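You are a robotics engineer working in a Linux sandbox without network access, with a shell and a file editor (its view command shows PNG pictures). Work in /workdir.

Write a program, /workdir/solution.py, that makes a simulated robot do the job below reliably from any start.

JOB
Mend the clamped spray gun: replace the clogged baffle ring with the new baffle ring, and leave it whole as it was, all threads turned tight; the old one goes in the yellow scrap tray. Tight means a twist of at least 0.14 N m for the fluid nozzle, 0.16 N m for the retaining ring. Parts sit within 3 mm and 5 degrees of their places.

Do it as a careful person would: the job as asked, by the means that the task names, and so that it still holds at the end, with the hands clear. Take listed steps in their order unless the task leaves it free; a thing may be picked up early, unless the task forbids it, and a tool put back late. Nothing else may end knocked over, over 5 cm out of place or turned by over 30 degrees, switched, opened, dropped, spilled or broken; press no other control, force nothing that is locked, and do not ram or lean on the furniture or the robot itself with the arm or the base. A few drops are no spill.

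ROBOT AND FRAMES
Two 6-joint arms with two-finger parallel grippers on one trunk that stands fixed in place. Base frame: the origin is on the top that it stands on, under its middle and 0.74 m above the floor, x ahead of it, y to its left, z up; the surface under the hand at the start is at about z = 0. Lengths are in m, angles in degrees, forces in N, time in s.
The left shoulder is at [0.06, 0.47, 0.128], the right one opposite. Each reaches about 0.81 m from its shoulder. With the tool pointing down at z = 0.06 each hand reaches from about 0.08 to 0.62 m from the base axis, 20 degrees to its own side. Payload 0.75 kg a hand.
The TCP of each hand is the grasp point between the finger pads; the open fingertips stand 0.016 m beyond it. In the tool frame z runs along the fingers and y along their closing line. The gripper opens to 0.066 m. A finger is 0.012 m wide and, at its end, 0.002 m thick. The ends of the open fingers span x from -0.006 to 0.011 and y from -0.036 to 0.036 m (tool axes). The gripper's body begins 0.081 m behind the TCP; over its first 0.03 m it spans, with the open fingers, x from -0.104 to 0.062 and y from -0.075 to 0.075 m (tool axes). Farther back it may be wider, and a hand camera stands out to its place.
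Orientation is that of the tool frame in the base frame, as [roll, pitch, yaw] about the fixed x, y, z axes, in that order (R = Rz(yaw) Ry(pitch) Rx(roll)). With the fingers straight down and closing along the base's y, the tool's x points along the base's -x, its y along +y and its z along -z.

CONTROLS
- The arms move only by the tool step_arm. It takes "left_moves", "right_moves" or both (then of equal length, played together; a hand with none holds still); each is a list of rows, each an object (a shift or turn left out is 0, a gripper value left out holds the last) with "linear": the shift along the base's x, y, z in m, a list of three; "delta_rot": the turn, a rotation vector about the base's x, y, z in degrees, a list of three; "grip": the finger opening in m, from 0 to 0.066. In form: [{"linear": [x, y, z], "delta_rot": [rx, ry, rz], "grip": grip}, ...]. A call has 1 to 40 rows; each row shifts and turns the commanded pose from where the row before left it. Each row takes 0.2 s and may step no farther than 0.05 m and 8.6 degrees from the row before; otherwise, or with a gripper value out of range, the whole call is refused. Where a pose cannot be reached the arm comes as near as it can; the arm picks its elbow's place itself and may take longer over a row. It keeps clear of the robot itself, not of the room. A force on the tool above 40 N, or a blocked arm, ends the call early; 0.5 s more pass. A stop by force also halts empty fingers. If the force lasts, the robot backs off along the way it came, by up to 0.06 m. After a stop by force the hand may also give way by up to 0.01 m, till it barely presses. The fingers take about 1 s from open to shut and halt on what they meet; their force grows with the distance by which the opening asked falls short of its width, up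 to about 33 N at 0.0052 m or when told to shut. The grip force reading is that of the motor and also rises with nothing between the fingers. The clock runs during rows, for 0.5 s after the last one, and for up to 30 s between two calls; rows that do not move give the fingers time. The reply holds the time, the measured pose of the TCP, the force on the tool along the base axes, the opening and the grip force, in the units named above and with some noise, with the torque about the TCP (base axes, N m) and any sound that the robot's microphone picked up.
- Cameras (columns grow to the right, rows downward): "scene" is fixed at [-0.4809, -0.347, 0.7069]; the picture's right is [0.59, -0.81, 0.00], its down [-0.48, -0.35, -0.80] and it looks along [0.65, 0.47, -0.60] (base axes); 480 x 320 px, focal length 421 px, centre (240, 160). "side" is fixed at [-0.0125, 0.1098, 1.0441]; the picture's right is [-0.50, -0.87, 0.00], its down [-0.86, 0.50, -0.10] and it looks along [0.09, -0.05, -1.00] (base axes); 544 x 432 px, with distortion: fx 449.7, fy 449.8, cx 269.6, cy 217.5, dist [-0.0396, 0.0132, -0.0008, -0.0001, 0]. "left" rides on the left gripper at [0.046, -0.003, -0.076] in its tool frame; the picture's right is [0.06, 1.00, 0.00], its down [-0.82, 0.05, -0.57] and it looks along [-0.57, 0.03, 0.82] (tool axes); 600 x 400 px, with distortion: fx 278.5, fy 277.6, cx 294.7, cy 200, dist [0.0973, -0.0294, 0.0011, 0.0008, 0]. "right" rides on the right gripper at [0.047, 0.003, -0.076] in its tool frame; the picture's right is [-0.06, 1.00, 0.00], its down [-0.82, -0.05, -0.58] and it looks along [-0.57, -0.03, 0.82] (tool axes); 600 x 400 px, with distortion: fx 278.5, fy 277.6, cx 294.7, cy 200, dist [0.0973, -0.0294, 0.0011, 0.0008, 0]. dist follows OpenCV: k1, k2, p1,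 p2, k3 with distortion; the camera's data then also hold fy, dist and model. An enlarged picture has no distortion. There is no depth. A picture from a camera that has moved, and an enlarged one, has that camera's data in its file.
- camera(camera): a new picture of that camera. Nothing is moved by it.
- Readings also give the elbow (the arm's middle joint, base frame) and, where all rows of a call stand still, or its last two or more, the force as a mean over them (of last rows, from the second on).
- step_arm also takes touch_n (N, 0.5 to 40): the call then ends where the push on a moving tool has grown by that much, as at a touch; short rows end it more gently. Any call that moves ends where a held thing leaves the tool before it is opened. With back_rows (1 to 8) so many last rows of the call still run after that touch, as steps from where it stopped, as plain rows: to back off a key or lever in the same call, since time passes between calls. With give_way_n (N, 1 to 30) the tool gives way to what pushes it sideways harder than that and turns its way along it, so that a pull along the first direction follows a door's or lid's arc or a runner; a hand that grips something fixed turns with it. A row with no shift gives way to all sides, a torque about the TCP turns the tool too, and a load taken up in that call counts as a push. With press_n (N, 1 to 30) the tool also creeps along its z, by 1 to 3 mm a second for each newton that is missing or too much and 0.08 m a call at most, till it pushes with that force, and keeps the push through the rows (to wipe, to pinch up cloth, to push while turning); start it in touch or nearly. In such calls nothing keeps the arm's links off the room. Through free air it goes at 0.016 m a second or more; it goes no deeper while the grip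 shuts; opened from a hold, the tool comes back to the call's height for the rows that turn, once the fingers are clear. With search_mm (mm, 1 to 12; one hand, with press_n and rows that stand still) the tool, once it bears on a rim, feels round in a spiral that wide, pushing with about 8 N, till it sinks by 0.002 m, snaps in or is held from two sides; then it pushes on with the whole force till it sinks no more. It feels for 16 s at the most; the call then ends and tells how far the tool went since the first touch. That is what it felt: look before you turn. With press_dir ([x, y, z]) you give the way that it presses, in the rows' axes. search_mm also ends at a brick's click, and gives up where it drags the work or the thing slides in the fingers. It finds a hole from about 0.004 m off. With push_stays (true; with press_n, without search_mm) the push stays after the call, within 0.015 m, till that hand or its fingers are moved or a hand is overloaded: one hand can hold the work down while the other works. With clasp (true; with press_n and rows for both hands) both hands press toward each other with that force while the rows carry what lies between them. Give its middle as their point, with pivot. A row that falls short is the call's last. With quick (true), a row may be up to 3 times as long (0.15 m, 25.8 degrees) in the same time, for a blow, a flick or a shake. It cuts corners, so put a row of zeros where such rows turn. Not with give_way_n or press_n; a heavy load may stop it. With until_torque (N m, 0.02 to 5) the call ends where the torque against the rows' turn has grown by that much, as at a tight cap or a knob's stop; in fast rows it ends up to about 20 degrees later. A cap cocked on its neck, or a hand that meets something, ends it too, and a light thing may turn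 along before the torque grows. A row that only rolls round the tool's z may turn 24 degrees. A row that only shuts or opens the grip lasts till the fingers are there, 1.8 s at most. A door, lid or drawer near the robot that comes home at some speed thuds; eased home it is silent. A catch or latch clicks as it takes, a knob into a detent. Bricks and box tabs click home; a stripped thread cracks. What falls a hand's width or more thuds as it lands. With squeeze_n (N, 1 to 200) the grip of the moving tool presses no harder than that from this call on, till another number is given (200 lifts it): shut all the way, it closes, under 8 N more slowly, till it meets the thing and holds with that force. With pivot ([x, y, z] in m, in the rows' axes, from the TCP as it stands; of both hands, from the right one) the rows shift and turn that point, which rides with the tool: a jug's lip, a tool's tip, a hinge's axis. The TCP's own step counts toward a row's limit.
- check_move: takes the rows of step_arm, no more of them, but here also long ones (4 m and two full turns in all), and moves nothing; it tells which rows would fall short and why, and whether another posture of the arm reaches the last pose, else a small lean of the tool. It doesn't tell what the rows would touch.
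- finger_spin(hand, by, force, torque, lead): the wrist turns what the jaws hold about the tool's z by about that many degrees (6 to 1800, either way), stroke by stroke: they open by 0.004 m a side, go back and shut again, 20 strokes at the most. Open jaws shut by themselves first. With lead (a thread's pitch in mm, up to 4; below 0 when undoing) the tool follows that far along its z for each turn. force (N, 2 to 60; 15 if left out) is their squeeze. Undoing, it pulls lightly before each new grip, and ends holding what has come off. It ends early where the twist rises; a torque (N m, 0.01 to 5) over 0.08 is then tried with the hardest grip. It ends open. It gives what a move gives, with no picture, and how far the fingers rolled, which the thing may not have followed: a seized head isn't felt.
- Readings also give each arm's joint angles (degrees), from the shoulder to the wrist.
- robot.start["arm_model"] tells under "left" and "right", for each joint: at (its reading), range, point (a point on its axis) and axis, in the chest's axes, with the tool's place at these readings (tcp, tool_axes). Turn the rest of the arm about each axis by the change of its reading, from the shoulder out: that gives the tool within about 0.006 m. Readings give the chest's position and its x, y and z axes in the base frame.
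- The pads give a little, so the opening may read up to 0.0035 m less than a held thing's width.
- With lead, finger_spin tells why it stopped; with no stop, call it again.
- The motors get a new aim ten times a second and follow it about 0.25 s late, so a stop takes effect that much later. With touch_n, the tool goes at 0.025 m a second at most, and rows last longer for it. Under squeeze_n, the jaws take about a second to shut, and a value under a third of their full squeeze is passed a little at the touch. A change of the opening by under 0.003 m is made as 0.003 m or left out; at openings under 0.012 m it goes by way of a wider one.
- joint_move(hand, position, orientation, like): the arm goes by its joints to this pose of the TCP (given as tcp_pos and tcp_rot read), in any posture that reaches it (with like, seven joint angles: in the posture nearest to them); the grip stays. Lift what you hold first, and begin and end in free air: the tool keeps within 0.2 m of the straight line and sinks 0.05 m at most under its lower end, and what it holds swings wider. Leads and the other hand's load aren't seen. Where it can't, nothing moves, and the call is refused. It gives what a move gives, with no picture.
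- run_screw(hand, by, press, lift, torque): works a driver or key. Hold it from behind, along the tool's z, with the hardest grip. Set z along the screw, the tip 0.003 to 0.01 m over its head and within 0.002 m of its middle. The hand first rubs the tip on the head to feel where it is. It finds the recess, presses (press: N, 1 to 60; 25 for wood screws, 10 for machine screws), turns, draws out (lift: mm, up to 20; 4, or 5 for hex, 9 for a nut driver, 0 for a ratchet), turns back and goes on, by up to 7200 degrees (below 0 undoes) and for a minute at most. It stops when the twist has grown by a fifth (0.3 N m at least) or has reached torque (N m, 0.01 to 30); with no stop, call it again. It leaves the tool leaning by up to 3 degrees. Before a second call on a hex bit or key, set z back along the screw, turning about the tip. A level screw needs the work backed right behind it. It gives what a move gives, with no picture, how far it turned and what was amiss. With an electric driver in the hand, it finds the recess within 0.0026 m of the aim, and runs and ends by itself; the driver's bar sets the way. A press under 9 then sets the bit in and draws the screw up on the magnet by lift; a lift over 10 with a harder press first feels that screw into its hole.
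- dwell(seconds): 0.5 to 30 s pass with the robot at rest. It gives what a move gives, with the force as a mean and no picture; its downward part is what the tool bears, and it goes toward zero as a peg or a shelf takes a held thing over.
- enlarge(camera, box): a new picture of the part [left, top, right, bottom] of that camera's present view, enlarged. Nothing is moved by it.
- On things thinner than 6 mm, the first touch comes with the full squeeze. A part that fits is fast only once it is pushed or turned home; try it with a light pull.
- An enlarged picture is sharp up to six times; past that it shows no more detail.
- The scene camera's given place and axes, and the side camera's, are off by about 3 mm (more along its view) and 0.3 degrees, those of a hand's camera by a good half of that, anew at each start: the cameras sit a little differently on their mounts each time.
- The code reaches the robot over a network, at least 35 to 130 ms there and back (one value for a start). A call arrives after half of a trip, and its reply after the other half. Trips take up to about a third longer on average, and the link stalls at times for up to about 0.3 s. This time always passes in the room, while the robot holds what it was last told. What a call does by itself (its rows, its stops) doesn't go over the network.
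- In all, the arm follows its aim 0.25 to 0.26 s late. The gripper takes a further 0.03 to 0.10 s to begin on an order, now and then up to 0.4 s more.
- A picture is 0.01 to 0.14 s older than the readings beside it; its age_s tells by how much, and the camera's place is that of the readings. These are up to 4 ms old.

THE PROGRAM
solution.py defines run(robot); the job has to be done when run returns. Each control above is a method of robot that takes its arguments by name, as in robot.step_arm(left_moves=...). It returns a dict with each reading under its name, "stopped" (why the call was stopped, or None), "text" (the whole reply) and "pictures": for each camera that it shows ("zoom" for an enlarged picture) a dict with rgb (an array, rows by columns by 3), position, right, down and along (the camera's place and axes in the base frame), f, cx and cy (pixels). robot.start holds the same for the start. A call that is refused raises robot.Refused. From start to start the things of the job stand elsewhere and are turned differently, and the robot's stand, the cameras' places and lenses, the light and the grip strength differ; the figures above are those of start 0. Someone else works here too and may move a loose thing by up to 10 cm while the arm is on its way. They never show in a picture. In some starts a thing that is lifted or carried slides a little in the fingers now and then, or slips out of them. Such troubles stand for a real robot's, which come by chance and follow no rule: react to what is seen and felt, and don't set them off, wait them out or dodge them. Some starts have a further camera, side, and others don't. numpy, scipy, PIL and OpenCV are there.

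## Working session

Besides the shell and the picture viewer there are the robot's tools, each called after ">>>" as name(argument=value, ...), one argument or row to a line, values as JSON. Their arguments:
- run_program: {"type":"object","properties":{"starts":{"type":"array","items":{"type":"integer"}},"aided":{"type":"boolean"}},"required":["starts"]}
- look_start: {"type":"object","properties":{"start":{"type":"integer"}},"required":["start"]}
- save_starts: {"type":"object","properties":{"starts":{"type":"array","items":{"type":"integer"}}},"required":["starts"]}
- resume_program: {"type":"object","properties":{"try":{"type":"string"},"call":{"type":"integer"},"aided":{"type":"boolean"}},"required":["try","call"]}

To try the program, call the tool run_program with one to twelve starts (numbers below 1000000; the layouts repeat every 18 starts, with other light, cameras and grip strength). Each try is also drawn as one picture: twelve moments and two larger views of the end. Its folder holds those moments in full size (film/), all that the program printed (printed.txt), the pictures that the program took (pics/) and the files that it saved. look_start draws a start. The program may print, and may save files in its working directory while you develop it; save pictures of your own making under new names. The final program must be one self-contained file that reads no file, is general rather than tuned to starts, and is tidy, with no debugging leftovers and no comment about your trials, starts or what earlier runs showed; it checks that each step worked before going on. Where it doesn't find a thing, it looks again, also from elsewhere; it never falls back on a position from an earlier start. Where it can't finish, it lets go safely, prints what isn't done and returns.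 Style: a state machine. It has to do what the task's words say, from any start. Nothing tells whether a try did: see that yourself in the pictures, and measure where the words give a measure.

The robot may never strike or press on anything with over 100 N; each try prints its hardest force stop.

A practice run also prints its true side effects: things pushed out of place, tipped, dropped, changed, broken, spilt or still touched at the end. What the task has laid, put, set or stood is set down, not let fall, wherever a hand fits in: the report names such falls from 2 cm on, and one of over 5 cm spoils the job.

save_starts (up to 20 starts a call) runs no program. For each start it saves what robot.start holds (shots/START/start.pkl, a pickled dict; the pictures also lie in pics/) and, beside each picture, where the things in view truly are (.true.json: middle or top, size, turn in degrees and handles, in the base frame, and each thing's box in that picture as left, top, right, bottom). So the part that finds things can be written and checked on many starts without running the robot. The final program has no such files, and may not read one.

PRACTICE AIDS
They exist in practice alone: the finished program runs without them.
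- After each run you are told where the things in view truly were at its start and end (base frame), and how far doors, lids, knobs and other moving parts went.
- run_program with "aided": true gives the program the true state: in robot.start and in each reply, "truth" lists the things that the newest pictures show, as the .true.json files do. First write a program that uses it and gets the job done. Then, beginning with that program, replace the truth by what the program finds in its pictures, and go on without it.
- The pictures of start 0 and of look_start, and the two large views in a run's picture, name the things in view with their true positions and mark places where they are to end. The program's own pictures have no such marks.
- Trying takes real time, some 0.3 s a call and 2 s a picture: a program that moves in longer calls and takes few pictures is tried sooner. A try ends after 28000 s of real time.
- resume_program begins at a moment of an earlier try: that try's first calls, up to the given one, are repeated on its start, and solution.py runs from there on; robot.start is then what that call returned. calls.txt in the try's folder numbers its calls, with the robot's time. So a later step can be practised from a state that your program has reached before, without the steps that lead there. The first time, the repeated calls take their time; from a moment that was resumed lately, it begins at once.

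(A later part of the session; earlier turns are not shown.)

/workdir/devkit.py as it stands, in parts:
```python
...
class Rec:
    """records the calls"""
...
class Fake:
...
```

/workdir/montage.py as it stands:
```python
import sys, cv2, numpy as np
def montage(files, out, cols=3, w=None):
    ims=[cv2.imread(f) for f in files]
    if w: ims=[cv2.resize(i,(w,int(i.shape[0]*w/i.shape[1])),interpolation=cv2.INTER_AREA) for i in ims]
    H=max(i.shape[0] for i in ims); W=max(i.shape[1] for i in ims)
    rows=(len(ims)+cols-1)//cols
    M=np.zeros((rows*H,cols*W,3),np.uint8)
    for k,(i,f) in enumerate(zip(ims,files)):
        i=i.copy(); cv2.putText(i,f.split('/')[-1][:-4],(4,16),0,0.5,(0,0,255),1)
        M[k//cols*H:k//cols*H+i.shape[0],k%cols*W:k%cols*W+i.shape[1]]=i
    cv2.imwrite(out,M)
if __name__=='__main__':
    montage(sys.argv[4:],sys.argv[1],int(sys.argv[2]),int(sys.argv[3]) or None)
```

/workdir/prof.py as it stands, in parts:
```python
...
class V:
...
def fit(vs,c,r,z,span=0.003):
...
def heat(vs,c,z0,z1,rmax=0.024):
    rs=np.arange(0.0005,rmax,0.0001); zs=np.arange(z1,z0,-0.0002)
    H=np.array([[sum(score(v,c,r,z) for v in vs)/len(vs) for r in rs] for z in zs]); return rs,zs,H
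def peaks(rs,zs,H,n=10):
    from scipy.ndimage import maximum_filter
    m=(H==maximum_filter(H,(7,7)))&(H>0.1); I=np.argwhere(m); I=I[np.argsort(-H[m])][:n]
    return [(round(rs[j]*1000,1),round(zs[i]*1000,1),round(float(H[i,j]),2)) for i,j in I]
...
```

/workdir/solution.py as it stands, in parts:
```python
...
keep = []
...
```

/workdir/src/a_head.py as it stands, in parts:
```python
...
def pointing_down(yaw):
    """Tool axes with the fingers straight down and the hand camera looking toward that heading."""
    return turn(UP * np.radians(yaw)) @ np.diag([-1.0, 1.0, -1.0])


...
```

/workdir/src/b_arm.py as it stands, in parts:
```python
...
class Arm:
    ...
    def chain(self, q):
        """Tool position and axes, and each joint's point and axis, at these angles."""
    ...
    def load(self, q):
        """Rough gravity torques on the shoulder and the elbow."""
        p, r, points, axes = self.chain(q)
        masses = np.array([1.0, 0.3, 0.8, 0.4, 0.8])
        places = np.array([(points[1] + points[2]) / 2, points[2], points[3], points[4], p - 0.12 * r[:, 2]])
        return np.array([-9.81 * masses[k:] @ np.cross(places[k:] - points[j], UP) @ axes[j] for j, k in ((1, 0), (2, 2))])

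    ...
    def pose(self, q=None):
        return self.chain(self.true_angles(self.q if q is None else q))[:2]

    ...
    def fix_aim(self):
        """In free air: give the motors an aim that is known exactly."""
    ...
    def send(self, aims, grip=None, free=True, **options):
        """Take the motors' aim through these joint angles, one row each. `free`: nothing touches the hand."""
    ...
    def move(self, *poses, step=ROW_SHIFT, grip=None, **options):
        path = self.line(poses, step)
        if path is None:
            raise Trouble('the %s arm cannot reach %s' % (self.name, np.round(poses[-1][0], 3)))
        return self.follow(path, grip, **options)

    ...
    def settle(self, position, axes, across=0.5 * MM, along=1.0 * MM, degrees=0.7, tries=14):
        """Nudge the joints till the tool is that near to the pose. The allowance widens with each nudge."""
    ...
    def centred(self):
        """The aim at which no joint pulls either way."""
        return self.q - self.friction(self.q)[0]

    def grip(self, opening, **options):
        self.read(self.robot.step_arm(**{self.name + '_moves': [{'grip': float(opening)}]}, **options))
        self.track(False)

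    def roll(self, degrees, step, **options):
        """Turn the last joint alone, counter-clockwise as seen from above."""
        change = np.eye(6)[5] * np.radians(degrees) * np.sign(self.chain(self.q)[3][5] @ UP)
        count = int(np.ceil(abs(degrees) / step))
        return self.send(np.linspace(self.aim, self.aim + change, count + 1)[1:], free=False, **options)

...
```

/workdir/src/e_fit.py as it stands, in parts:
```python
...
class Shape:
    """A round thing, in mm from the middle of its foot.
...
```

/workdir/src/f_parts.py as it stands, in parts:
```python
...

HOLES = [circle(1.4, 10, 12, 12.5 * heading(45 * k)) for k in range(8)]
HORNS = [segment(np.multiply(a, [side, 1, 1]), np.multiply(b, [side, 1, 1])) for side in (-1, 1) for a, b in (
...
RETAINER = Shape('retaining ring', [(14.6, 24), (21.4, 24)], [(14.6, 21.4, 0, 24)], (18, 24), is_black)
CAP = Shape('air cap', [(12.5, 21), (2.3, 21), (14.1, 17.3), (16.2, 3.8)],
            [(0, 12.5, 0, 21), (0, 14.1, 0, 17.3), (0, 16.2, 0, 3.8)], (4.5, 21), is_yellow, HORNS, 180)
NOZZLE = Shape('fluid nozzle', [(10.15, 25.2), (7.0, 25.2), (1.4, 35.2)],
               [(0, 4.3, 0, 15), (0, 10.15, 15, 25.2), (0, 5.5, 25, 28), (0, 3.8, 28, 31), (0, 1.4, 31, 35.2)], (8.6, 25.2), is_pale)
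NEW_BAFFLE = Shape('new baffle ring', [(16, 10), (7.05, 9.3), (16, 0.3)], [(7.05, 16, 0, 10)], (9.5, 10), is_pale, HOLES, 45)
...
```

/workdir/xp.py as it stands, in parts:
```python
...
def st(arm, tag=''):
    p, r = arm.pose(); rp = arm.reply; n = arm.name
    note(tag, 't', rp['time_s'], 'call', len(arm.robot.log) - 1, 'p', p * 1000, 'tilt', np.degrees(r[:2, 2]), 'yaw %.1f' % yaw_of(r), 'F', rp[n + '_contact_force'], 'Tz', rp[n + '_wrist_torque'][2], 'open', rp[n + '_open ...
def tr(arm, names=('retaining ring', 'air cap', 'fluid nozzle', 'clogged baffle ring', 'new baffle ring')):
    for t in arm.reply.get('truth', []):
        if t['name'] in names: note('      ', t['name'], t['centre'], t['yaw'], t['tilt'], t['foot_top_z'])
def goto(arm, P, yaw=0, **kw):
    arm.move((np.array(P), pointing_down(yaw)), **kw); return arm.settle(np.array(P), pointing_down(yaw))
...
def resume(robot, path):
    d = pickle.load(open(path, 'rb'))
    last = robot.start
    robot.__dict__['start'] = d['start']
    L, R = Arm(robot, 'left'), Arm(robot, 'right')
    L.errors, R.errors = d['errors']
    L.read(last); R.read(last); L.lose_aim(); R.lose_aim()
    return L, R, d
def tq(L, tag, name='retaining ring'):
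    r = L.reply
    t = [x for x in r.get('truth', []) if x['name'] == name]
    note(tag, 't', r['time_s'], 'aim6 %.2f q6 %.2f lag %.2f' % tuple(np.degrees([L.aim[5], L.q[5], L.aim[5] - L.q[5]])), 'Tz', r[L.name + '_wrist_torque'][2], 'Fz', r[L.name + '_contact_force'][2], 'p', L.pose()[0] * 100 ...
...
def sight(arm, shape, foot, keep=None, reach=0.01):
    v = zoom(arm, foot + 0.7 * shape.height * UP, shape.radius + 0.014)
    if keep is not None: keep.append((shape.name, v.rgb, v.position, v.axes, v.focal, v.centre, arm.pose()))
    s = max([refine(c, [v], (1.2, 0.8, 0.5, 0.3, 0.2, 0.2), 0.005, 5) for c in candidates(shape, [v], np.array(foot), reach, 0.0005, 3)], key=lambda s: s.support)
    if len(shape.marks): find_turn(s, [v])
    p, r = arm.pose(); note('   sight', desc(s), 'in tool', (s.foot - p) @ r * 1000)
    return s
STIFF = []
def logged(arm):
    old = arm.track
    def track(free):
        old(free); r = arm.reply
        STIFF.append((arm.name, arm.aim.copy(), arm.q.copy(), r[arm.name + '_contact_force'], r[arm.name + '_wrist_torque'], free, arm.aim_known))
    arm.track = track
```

```bash
cd /workdir; cut -c1-330 runs/013_start16/notes.txt; ls runs/013_start16/pics | grep png | tr '\n' ' '; tail -1 runs/013_start16/calls.txt
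```

```text
sync t 286.1 call 3 p [131.    -9.1  186.39] tilt [0.16 0.01] yaw 0.4 F [0.6, -3.6, -0.2] Tz 0.01 open 0.0659 0.1 None []
held t 309.3 aim6 -158.87 q6 -159.05 lag 0.18 Tz -0.05 Fz -0.9 p [128.98  -8.93 159.02] open 0.0189 [(-90.0, [0.129, -0.01, 0.142], 0)] []
bit t 310.0 aim6 -153.87 q6 -154.41 lag 0.54 Tz -0.09 Fz -0.3 p [129.15  -8.91 159.02] open 0.0189 [(-85.0, [0.129, -0.01, 0.142], 0)] []
bit t 310.8 aim6 -148.87 q6 -149.28 lag 0.41 Tz -0.06 Fz -0.3 p [129.09  -8.92 159.02] open 0.0189 [(-80.0, [0.129, -0.01, 0.142], 0)] []
bit t 311.6 aim6 -143.87 q6 -144.39 lag 0.52 Tz -0.09 Fz 0.0 p [129.09  -8.92 159.02] open 0.0189 [(-75.0, [0.129, -0.01, 0.143], 0)] []
bit t 312.3 aim6 -138.87 q6 -139.29 lag 0.42 Tz -0.06 Fz 0.7 p [129.09  -8.93 159.02] open 0.0189 [(-70.0, [0.129, -0.01, 0.143], 0)] []
rolled t 315.9 aim6 161.13 q6 160.39 lag 0.74 Tz -0.02 Fz 2.6 p [129.43  -8.61 160.06] open 0.0187 [(-131.0, [0.129, -0.01, 0.143], 0)] []
   sight fluid nozzle foot [129.36  -9.19 125.66] tilt [ 0.08 -0.04] yaw 0.0 sup 0.81 in tool [ 0.62  0.11 34.4 ]
pull t 317.6 aim6 160.68 q6 160.80 lag -0.12 Tz 0.0 Fz -13.3 p [129.46  -8.83 159.88] open 0.0187 [(-131.0, [0.129, -0.01, 0.143], 0)] []
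   sight fluid nozzle foot [129.3   -9.01 125.67] tilt [-0.05  0.03] yaw 0.0 sup 0.80 in tool [ 0.79  0.7  33.6 ]
back t 325.9 aim6 -159.22 q6 -159.12 lag -0.10 Tz -0.01 Fz -0.6 p [129.14  -9.21 158.78] open 0.0338 [(-131.0, [0.129, -0.01, 0.143], 0)] []
held t 327.8 aim6 -159.02 q6 -158.77 lag -0.25 Tz 0.01 Fz 2.4 p [129.33  -9.49 157.9 ] open 0.0189 [(-131.0, [0.129, -0.01, 0.143], 0)] []
rolled t 331.5 aim6 160.98 q6 160.60 lag 0.38 Tz -0.02 Fz 2.1 p [129.38  -9.42 158.47] open 0.0187 [(-172.0, [0.129, -0.01, 0.144], 0)] []
   sight fluid nozzle foot [129.48  -9.35 126.54] tilt [-0.18  0.08] yaw 0.0 sup 0.85 in tool [-0.21  0.02 31.92]
pull t 333.2 aim6 160.72 q6 160.93 lag -0.21 Tz 0.04 Fz -19.1 p [129.62  -9.34 158.56] open 0.0187 [(-172.0, [0.129, -0.01, 0.144], 0)] []
   sight fluid nozzle foot [129.43  -9.28 126.43] tilt [-0.09  0.04] yaw -0.0 sup 0.84 in tool [ 0.11  0.42 32.29]
back t 340.3 aim6 -159.50 q6 -159.17 lag -0.32 Tz 0.0 Fz -2.5 p [129.23  -9.46 160.4 ] open 0.0337 [(-172.0, [0.129, -0.01, 0.144], 0)] []
held t 342.2 aim6 -159.29 q6 -159.33 lag 0.04 Tz 0.03 Fz 0.6 p [129.33  -9.08 161.38] open 0.0187 [(-172.0, [0.129, -0.01, 0.144], 0)] []
rolled t 346.0 aim6 160.71 q6 159.91 lag 0.81 Tz -0.05 Fz 4.1 p [129.4   -8.99 161.99] open 0.0187 [(148.0, [0.129, -0.01, 0.145], 0)] []
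   sight fluid nozzle foot [129.27  -9.12 127.3 ] tilt [-0.05  0.12] yaw 0.0 sup 0.81 in tool [ 0.16  0.19 34.69]
pull t 347.8 aim6 159.97 q6 160.27 lag -0.30 Tz 0.03 Fz -15.4 p [129.35  -9.05 162.45] open 0.0187 [(148.0, [0.129, -0.01, 0.145], 0)] []
   sight fluid nozzle foot [129.2   -8.98 127.07] tilt [0.1  0.01] yaw 0.0 sup 0.82 in tool [ 0.76  0.78 35.78]
back t 363.7 aim6 -159.31 q6 -159.23 lag -0.08 Tz 0.01 Fz -1.5 p [129.2   -8.73 159.43] open 0.0337 [(148.0, [0.129, -0.01, 0.145], 0)] []
held t 365.6 aim6 -159.32 q6 -159.24 lag -0.08 Tz 0.01 Fz 0.0 p [129.    -8.48 159.53] open 0.0185 [(148.0, [0.129, -0.01, 0.145], 0)] []
rolled t 369.4 aim6 160.68 q6 160.08 lag 0.60 Tz -0.03 Fz -0.1 p [129.1   -8.56 160.2 ] open 0.0185 [(107.0, [0.129, -0.01, 0.146], 0)] []
   sight fluid nozzle foot [129.04  -9.64 128.18] tilt [-0.07  0.26] yaw -0.0 sup 0.87 in tool [ 1.12 -0.16 32.02]
pull t 371.2 aim6 160.14 q6 160.44 lag -0.30 Tz 0.0 Fz -3.2 p [129.5   -9.08 167.56] open 0.0185 [(108.0, [0.129, -0.011, 0.153], 0)] []
lifted t 373.3 aim6 160.45 q6 160.48 lag -0.03 Tz -0.01 Fz -2.7 p [128.95  -8.59 195.74] open 0.0185 [(108.0, [0.128, -0.01, 0.181], 0)] []
   sight fluid nozzle foot [128.85  -9.97 164.54] tilt [-0.01  0.45] yaw 0.0 sup 0.86 in tool [ 1.34 -0.14 31.2 ]
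LIFTED t 373.3 call 75 p [128.95  -8.59 195.74] tilt [ 0.01 -0.06] yaw 79.7 F [-1.7, 9.0, -2.7] Tz -0.01 open 0.0185 32.4 None []
   sight fluid nozzle foot [109.88 161.69  53.61] tilt [0.01 0.14] yaw 0.0 sup 0.80 in tool [ 1.16 -0.04 32.2 ]
   sight socket foot [110.59 162.41  12.49] tilt [-0.3  -0.08] yaw -0.0 sup 0.89 in tool [ 0.56  0.75 73.32]
near t 392.1 aim6 79.20 q6 79.39 lag -0.20 Tz -0.03 Fz -3.3 p [111.98 162.73  62.52] open 0.0185 [(28.0, [0.111, 0.162, 0.048], 0)] []
down t 393.5 aim6 79.24 q6 79.41 lag -0.17 Tz 0.01 Fz 2.6 p [111.73 163.18  57.21] open 0.0185 [(28.0, [0.111, 0.163, 0.043], 0)] []
 t 393.5 call 95 p [111.73 163.18  57.21] tilt [ 0.   -0.11] yaw 0.1 F [0.2, -1.6, 2.6] Tz 0.01 open 0.0185 32.6 None []
down t 394.6 aim6 79.24 q6 79.44 lag -0.20 Tz -0.01 Fz 2.7 p [112.22 162.15  53.88] open 0.0185 [(28.0, [0.111, 0.162, 0.039], 0)] []
 t 394.6 call 96 p [112.22 162.15  53.88] tilt [ 0.09 -0.11] yaw 0.0 F [0.3, 0.7, 2.7] Tz -0.01 open 0.0185 33.0 None []
down t 395.8 aim6 79.24 q6 79.51 lag -0.27 Tz -0.02 Fz 3.5 p [111.35 163.4   48.74] open 0.0185 [(28.0, [0.111, 0.163, 0.034], 0)] []
 t 395.8 call 97 p [111.35 163.4   48.74] tilt [0.01 0.14] yaw 0.0 F [0.1, -0.7, 3.5] Tz -0.02 open 0.0185 33.3 None []
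down t 396.8 aim6 79.24 q6 79.13 lag 0.10 Tz -0.01 Fz 3.7 p [112.55 162.02  46.97] open 0.0185 [(28.0, [0.112, 0.161, 0.033], 0)] []
 t 396.8 call 98 p [112.55 162.02  46.97] tilt [-0.09 -0.12] yaw 0.0 F [-1.2, 0.9, 3.7] Tz -0.01 open 0.0185 33.0 None []
down t 397.9 aim6 79.53 q6 79.09 lag 0.45 Tz -0.03 Fz 10.5 p [112.32 163.4   44.85] open 0.0185 [(28.0, [0.111, 0.163, 0.031], 0)] []
 t 397.9 call 99 p [112.32 163.4   44.85] tilt [-0.17  0.13] yaw 0.0 F [-0.1, -0.4, 10.5] Tz -0.03 open 0.0185 33.1 None []
down t 399.1 aim6 79.53 q6 79.14 lag 0.39 Tz -0.01 Fz 19.8 p [112.35 163.23  44.8 ] open 0.0189 [(28.0, [0.111, 0.163, 0.031], 0)] []
 t 399.1 call 100 p [112.35 163.23  44.8 ] tilt [-0.11  0.03] yaw 0.0 F [-1.0, 2.6, 19.8] Tz -0.01 open 0.0189 33.2 None []
left t 403.2 aim6 79.75 q6 79.48 lag 0.27 Tz 0.01 Fz -3.9 p [111.42 162.63  74.34] open 0.04 [(28.0, [0.111, 0.163, 0.031], 0)] []
   sight fluid nozzle foot [111.   163.02  12.91] tilt [-0.06  0.05] yaw 0.0 sup 0.88 in tool [ 0.32  0.51 61.42]
SOCKETED t 403.2 call 105 p [111.42 162.63  74.34] tilt [-0.08 -0.12] yaw 0.2 F [0.2, -0.8, -3.9] Tz 0.01 open 0.04 0.0 None []
   sight clogged baffle ring foot [128.64  -9.37 130.13] tilt [0.56 0.07] yaw 0.6 sup 0.82 in tool [-0.32 -0.1  47.72]
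   sight clogged baffle ring foot [129.02  -9.49 129.75] tilt [-0.34 -0.37] yaw 0.8 sup 0.82 in tool [ 0.28 -0.03 51.9 ]
   sight clogged baffle ring foot [128.77  -9.5  130.02] tilt [ 0.49 -0.39] yaw 0.8 sup 0.83 in tool [ 0.99 -0.79 49.42]
held t 425.2 aim6 84.28 q6 84.09 lag 0.20 Tz 0.04 Fz 0.1 p [128.65  -8.65 147.94] open 0.0308 [(-90.0, [0.129, -0.011, 0.135], 1)] []
up t 426.6 aim6 84.09 q6 84.07 lag 0.02 Tz -0.04 Fz -2.3 p [128.36 -10.09 152.22] open 0.0308 [(-90.0, [0.129, -0.012, 0.14], 0)] []
up t 427.7 aim6 84.09 q6 84.06 lag 0.03 Tz -0.02 Fz -1.9 p [128.5  -10.5  154.41] open 0.0308 [(-90.0, [0.129, -0.013, 0.142], 0)] []
up t 429.1 aim6 84.09 q6 84.00 lag 0.09 Tz 0.01 Fz -4.7 p [128.77 -10.48 157.83] open 0.0308 [(-90.0, [0.129, -0.013, 0.145], 0)] []
up t 431.1 aim6 84.39 q6 84.28 lag 0.11 Tz -0.02 Fz -4.9 p [128.88  -9.8  168.16] open 0.0308 [(-90.0, [0.129, -0.012, 0.156], 0)] []
   sight clogged baffle ring foot [128.41 -11.5  170.48] tilt [0.35 0.37] yaw 0.5 sup 0.79 in tool [ 0.19 -1.64 17.17]
tray t 443.0 call 136 p [  34.88 -235.12   27.62] tilt [0.23 0.34] yaw 0.1 F [0.7, 2.4, -1.8] Tz 0.0 open 0.0308 33.0 None []
down t 444.6 call 137 p [  34.94 -236.61   22.09] tilt [-0.16  0.28] yaw 0.0 F [-1.3, -2.2, 19.1] Tz 0.01 open 0.0308 33.1 None []
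       new baffle ring [0.123, 0.255, 0.017] -20.0 0 [0.012, 0.022]
       air cap [0.08, 0.213, 0.028] -90.0 0 [0.012, 0.043]
       fluid nozzle [0.111, 0.163, 0.031] 28.0 0 [0.013, 0.048]
       retaining ring [0.045, 0.165, 0.024] 27.0 0 [0.012, 0.036]
       clogged baffle ring [0.035, -0.238, 0.009] -90.0 0 [0.004, 0.014]
SCRAPPED t 451.5 call 142 p [ 198.86 -299.47  277.46] tilt [-0.   -0.43] yaw 0.1 F [-2.6, -2.8, -4.7] Tz -0.01 open 0.0659 0.0 None []
       new baffle ring [0.123, 0.255, 0.017] -20.0 0 [0.012, 0.022]
       air cap [0.08, 0.213, 0.028] -90.0 0 [0.012, 0.043]
       fluid nozzle [0.111, 0.163, 0.031] 28.0 0 [0.013, 0.048]
       retaining ring [0.045, 0.165, 0.024] 27.0 0 [0.012, 0.036]
       clogged baffle ring [0.035, -0.238, 0.009] -90.0 0 [0.004, 0.014]
END t 464.1 call 150 p [129.2  -11.73 178.57] tilt [ 0.28 -0.68] yaw 50.1 F [1.7, -5.3, -0.7] Tz 0.0 open 0.0659 0.0 None []
246_left.png 267_left.png 276_zoom.png 277_left.png 282_zoom.png 288_zoom.png 289_left.png 295_zoom.png 300_zoom.png 301_left.png 307_zoom.png 321_zoom.png 322_left.png 326_left.png 327_zoom.png 334_left.png 335_zoom.png 336_zoom.png 357_left.png 358_zoom.png 362_zoom.png 365_zoom.png 367_zoom.png 368_right.png 381_zoom.png 382_right.png 384_right.png 396_right.png 400_zoom.png 402_zoom.png 405_zoom.png 406_left.png 361 464.3 s camera
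```

```bash
cd /workdir/runs/013_start16/pics; python3 /workdir/montage.py /workdir/view/a.png 3 600 267_left.png 327_zoom.png 336_zoom.png 358_zoom.png 367_zoom.png 381_zoom.png 384_right.png 396_right.png 400_zoom.png 402_zoom.png 405_zoom.png 406_left.png
```

```text
(no output)
```

View /workdir/view/a.png

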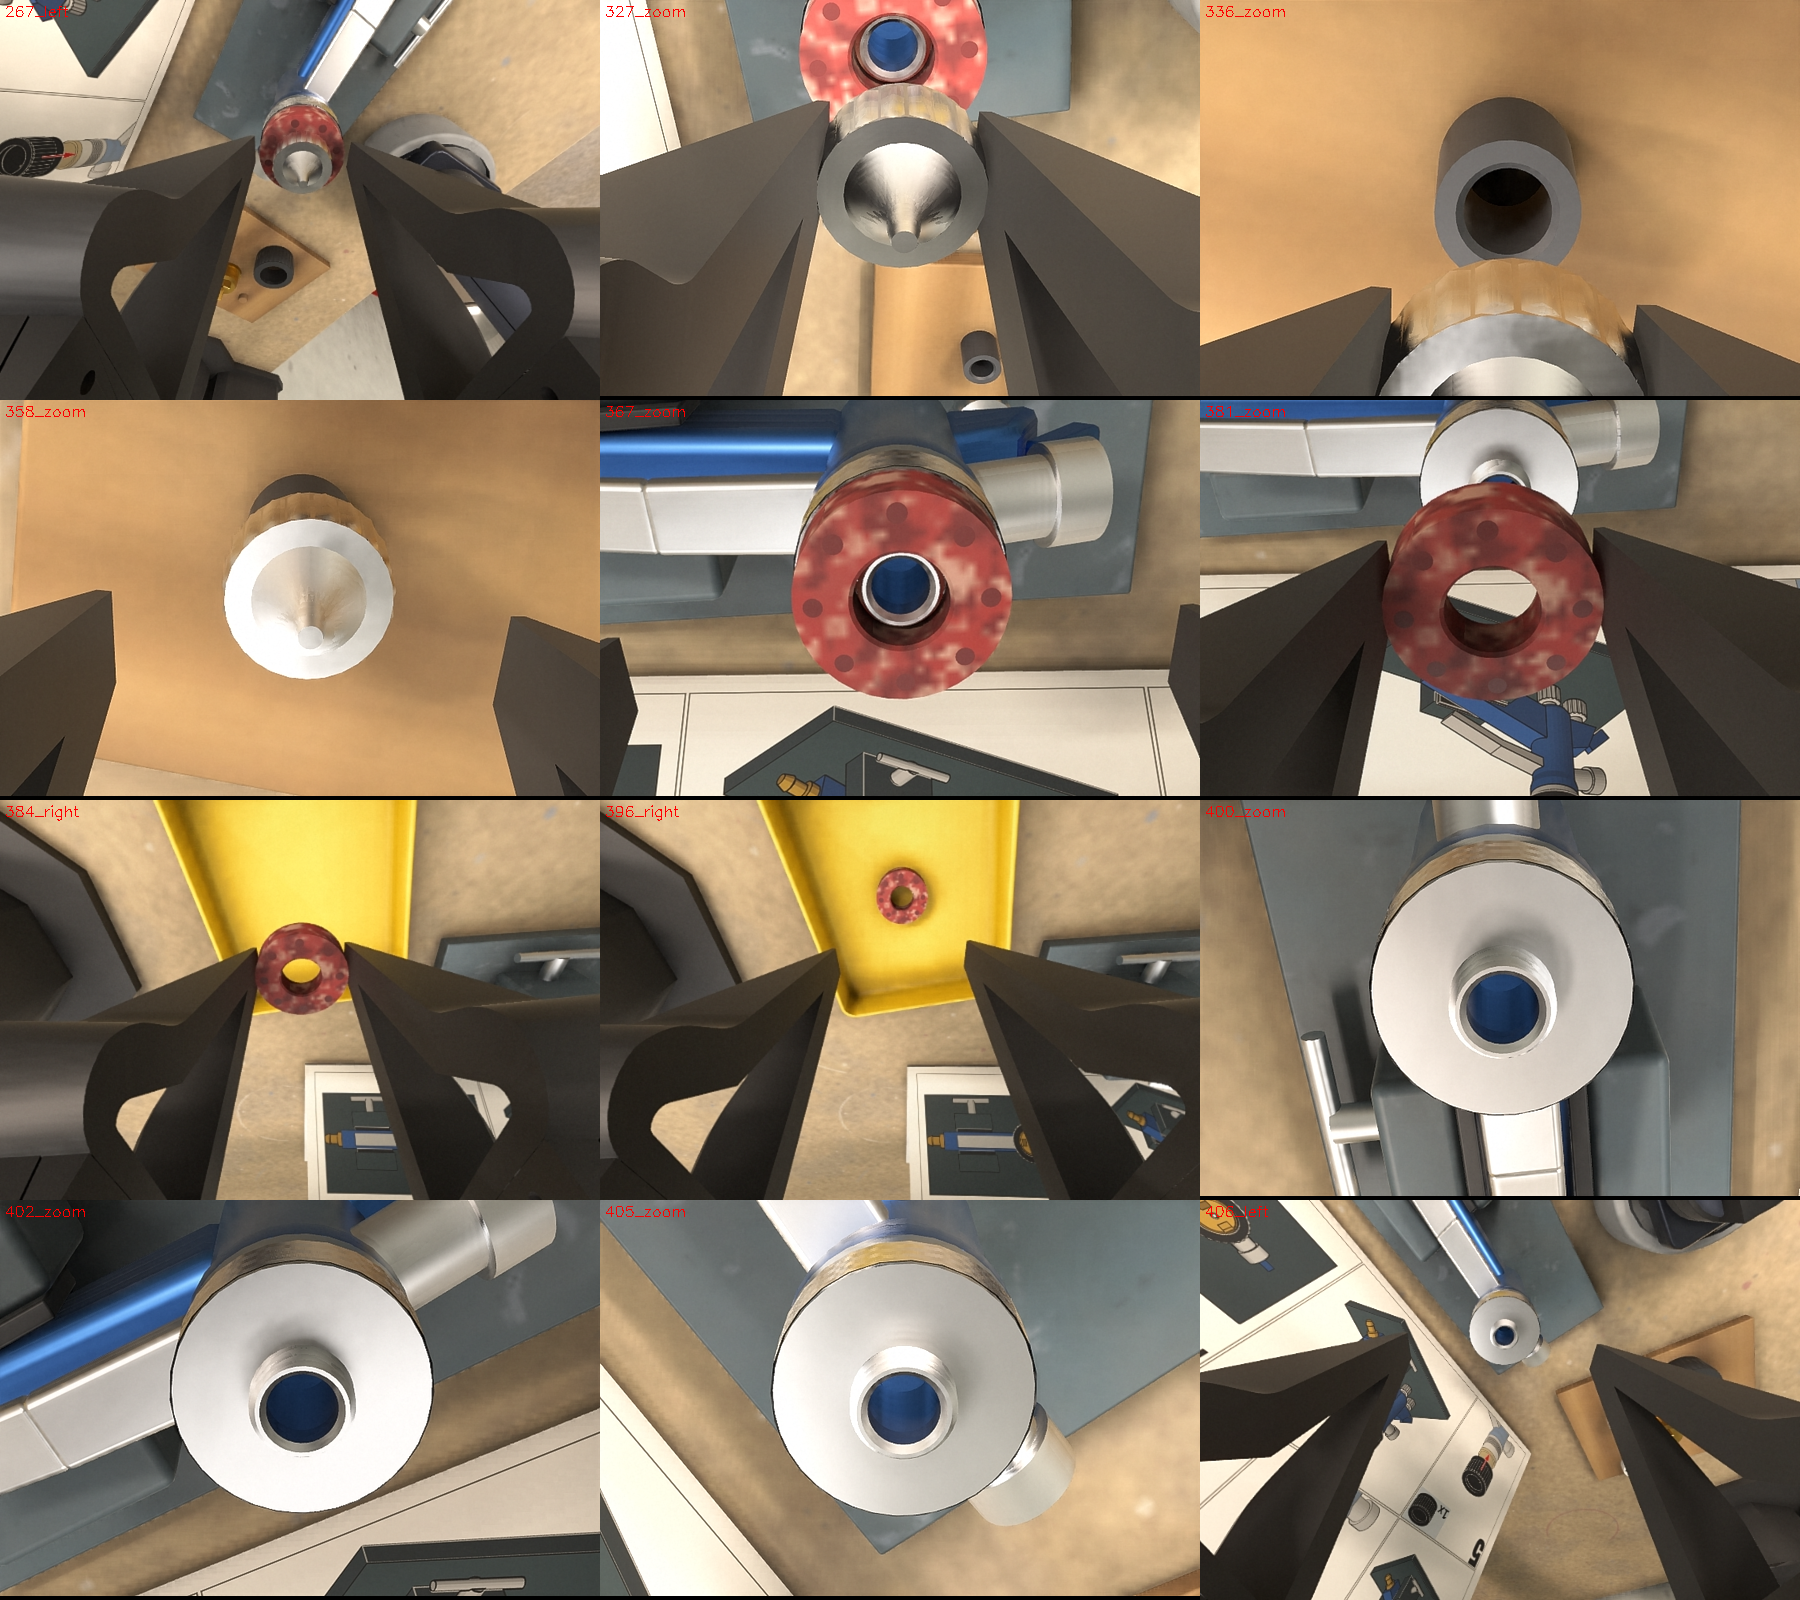

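```bash
cd /workdir; cat > t4.py <<'EOF'
from prof import *
K=[V(k) for k in pickle.load(open('runs/013_start16/keep.pkl','rb'))]
vs=[v for v in K if v.tag=='bare']
x,s=fit(vs,(0.1292,-0.0093),0.0046,0.134,0.0015); print(x*1000,s)
print([tuple(map(float,p)) for p in peaks(*heat(vs,x[:2],0.118,0.138,0.019))])
EOF
python3 t4.py; cat > t5.py <<'EOF'
from xp import *
d=pickle.load(open('state16.pkl','rb')); D=pickle.load(open('runs/013_start16/stiff.pkl','rb'))
for name in ('left','right'):
    A=Arm(Fake(d['start']),name)
    X=[];Y=[];G=[]
    for n,aim,q,F,T,free,known in D:
        if n!=name or not known: continue
        p,r,pts,ax=A.chain(q); J=np.vstack([np.cross(ax,p-pts).T,ax.T])
        X.append(np.degrees(q-aim)); Y.append(J.T@np.r_[F,T]); G.append(A.load(q))
    X,Y,G=map(np.array,(X,Y,G))
    for j in range(6):
        M=np.c_[X[:,j],np.ones(len(X))]
        if j in (1,2): M=np.c_[M,G[:,j-1]]
        c=np.linalg.lstsq(M,Y[:,j],rcond=None)[0]; print(name,j,'K Nm/deg',c.round(3),'res',np.std(Y[:,j]-M@c).round(3),'range',X[:,j].min().round(2),X[:,j].max().round(2))
EOF
python3 t5.py
```

```text
[129.15  -9.05   4.68 133.56] 1.182845010207271
[(16.3, 130.2, 1.2), (4.7, 133.6, 1.18), (5.3, 135.2, 1.01), (6.4, 129.6, 0.62), (6.8, 131.4, 0.5), (17.0, 123.2, 0.37), (17.3, 124.6, 0.37), (16.8, 122.2, 0.36), (1.4, 124.6, 0.31), (16.5, 118.0, 0.3)]
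left 0 K Nm/deg [0.45 0.09] res 0.228 range -0.43 0.18
left 1 K Nm/deg [ 0.81 -1.07  0.05] res 1.549 range -0.42 2.5
left 2 K Nm/deg [ 3.67 -1.57 -0.12] res 1.05 range -0.3 1.56
left 3 K Nm/deg [0.06 0.04] res 0.11 range -0.3 0.24
left 4 K Nm/deg [-0.37 -0.11] res 0.768 range -0.89 0.66
left 5 K Nm/deg [ 0.04 -0.  ] res 0.025 range -0.81 0.79
right 0 K Nm/deg [-0.04 -0.03] res 0.175 range -0.45 0.43
right 1 K Nm/deg [ 0.63 -0.59  0.01] res 1.007 range -0.85 2.56
right 2 K Nm/deg [ 3.44 -1.41  0.15] res 0.797 range -0.59 1.1
right 3 K Nm/deg [ 0.34 -0.01] res 0.089 range -0.16 0.27
right 4 K Nm/deg [-1.39  0.12] res 0.848 range -0.38 0.54
right 5 K Nm/deg [0.04 0.  ] res 0.029 range -0.53 0.45
```

```bash
cd /workdir; cat >> src/f_parts.py <<'EOF'
HEAD = Shape('gun head', [(16.3, 10), (4.7, 13.6), (5.3, 15)], [(0, 16.3, 0, 10), (5.4, 6.4, 10, 14.5)], (11, 10), is_pale)
EOF
sed -i 's/circle(1.4, 10, 12, 12.5 \* heading/circle(1.35, 10, 12, 12.7 * heading/' src/f_parts.py
cat > solution.py <<'EOF'
import sys; sys.path.insert(0, '/workdir')
from xp import *
keep = []
def run(robot):
    robot = Rec(robot)
    try: go(robot)
    finally: pickle.dump(keep, open('keep.pkl', 'wb')); pickle.dump(STIFF, open('stiff.pkl', 'wb'))
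def pick(L, shape, foot, rise, yaw, width):
    A = pointing_down(yaw)
    L.move((at(foot, 0.19), A), (at(foot, foot[2] + rise + 0.035), A), grip=width)
    s = sight(L, shape, foot, keep)
    goto(L, s.foot + (rise + 0.015) * UP, yaw, step=0.006); goto(L, s.foot + rise * UP, yaw, step=0.005); L.send([L.centred()]); L.grip(0.0); tq(L, 'held', shape.name)
    L.move((s.foot + (rise + 0.03) * UP, A), step=0.005); L.move((at(foot, 0.21), A))
def put(L, shape, g, rise, yaw, zs):
    A = pointing_down(yaw)
    L.move((at(g, 0.21), L.pose()[1]), (at(g, 0.21), pointing_down(0)), (at(g, 0.21), A), (at(g, zs[0] + rise + 0.01), A))
    p, r = L.pose(); s = sight(L, shape, p - rise * UP, keep); off = (s.foot - p) @ r
    goto(L, at(g, zs[0]) - A @ off, yaw, step=0.004); tq(L, 'near', shape.name)
    for z in zs[1:]:
        L.move((at(g, z) - A @ off, A), step=0.002, free=False); tq(L, 'down %.1f foot %s' % (z * 1000, (L.pose()[0] + L.pose()[1] @ off) * 1000), shape.name)
    return off
def screw(L, shape, g, off, width, rise, seat):
    N = shape.name
    for k in range(6):
        z = (L.pose()[0] + L.pose()[1] @ off)[2]
        for _ in range(8):
            L.roll(-40, 10); tq(L, 'turned foot %s' % ((L.pose()[0] + L.pose()[1] @ off) * 1000), N)
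            if abs(np.degrees(L.aim[5] - L.q[5])) > 1.0: break
        else:
            L.send([L.centred()], free=False); L.grip(width); L.roll(320, 20)
            s = sight(L, shape, at(g, z), keep)
            L.settle(at(g, s.foot[2] + rise), pointing_down(80)); L.send([L.centred()]); L.grip(0); tq(L, 'held', N)
            off = (s.foot - L.pose()[0]) @ L.pose()[1]
            continue
        for _ in range(6):
            L.roll(-6, 6); tq(L, 'tight', N)
        break
    L.send([L.centred()], free=False); L.grip(width); L.move((at(g, 0.19), L.pose()[1]), step=0.006); tq(L, 'left', N); sight(L, shape, at(g, seat), keep)
def go(robot):
    L, R, d = resume(robot, '/workdir/state16.pkl'); g = np.array([0.1292, -0.0092, 0]); N = 'fluid nozzle'
    logged(L); logged(R)
    L.move((at(g, 0.185), pointing_down(0)), step=0.01); L.fix_aim(); st(L, 'sync')
    sight(L, HEAD, at(g, 0.12), keep)
    pick(L, NEW_BAFFLE, np.array([0.1225, 0.2556, 0.012]), 0.0195, -20, 0.048)
    put(L, NEW_BAFFLE, g, 0.0195, 0, (0.138, 0.134, 0.131, 0.129))
    L.send([L.centred()], free=False); L.grip(0.046); L.move((at(g, 0.18), pointing_down(0)), step=0.006); tq(L, 'left', 'new baffle ring'); sight(L, NEW_BAFFLE, at(g, 0.13), keep); st(L, 'FITTED')
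    pick(L, NOZZLE, np.array([0.111, 0.163, 0.013]), 0.033, 0, 0.036)
    off = put(L, NOZZLE, g, 0.033, 80, (0.143, 0.137, 0.133, 0.130, 0.128, 0.1265)); st(L, 'NOZZLE IN')
    screw(L, NOZZLE, g, off, 0.034, 0.033, 0.125); st(L, 'NOZZLE TIGHT')
    pick(L, CAP, np.array([0.0797, 0.2138, 0.012]), 0.022, -90, 0.044)
    put(L, CAP, g, 0.022, -90, (0.163, 0.153, 0.147, 0.143, 0.140, 0.1385))
    L.send([L.centred()], free=False); L.grip(0.044); L.move((at(g, 0.195), pointing_down(-90)), step=0.006); tq(L, 'left', 'air cap'); sight(L, CAP, at(g, 0.14), keep); st(L, 'CAPPED')
    pick(L, RETAINER, np.array([0.0447, 0.1647, 0.012]), 0.019, 0, 0.06)
    off = put(L, RETAINER, g, 0.019, 80, (0.174, 0.16, 0.145, 0.14, 0.135, 0.131, 0.129, 0.127)); st(L, 'RING ON')
    screw(L, RETAINER, g, off, 0.056, 0.019, 0.124); tr(L); st(L, 'END')
EOF
```

```text
(no output)
```

>>> resume_program(
  try="013_start16",
  call=361,
  aided=true,
)

```text
start 16: the program ran to its end; ended at 703 s after 191 calls; force stops 0; side effects: none; picture: runs/014_start16/film.png
truly, at the start (base frame, m): new baffle ring middle [0.123, 0.255, 0.017], turned -20.0 degrees; air cap middle [0.129, -0.01, 0.155], turned -90.0 degrees; retaining ring middle [0.129, -0.01, 0.136], turned -90.0 degrees; scrap top [0.035, -0.237, 0.004], turned -82.0 degrees; spray gun leaflet middle [0.306, -0.036, 0.133], turned -93.0 degrees; clamped spray gun middle [0.129, -0.04, 0.068], turned -90.0 degrees; gun parts board middle [0.077, 0.203, 0.014], turned -99.0 degrees; yellow scrap tray middle [0.035, -0.237, 0.015], turned -82.0 degrees
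truly, at the end (base frame, m): new baffle ring middle [0.129, -0.01, 0.135], turned 0.0 degrees; air cap middle [0.129, -0.01, 0.156], turned -91.0 degrees; fluid nozzle middle [0.129, -0.01, 0.142], turned 94.0 degrees; retaining ring middle [0.129, -0.01, 0.14], turned -129.0 degrees; clogged baffle ring middle [0.035, -0.238, 0.009], turned -90.0 degrees; scrap top [0.035, -0.236, 0.004], turned -82.0 degrees; clamped spray gun middle [0.129, -0.04, 0.068], turned -90.0 degrees; spray gun leaflet middle [0.306, -0.036, 0.133], turned -93.0 degrees; gun parts board middle [0.077, 0.203, 0.014], turned -99.0 degrees; yellow scrap tray middle [0.035, -0.236, 0.015], turned -82.0 degrees
```

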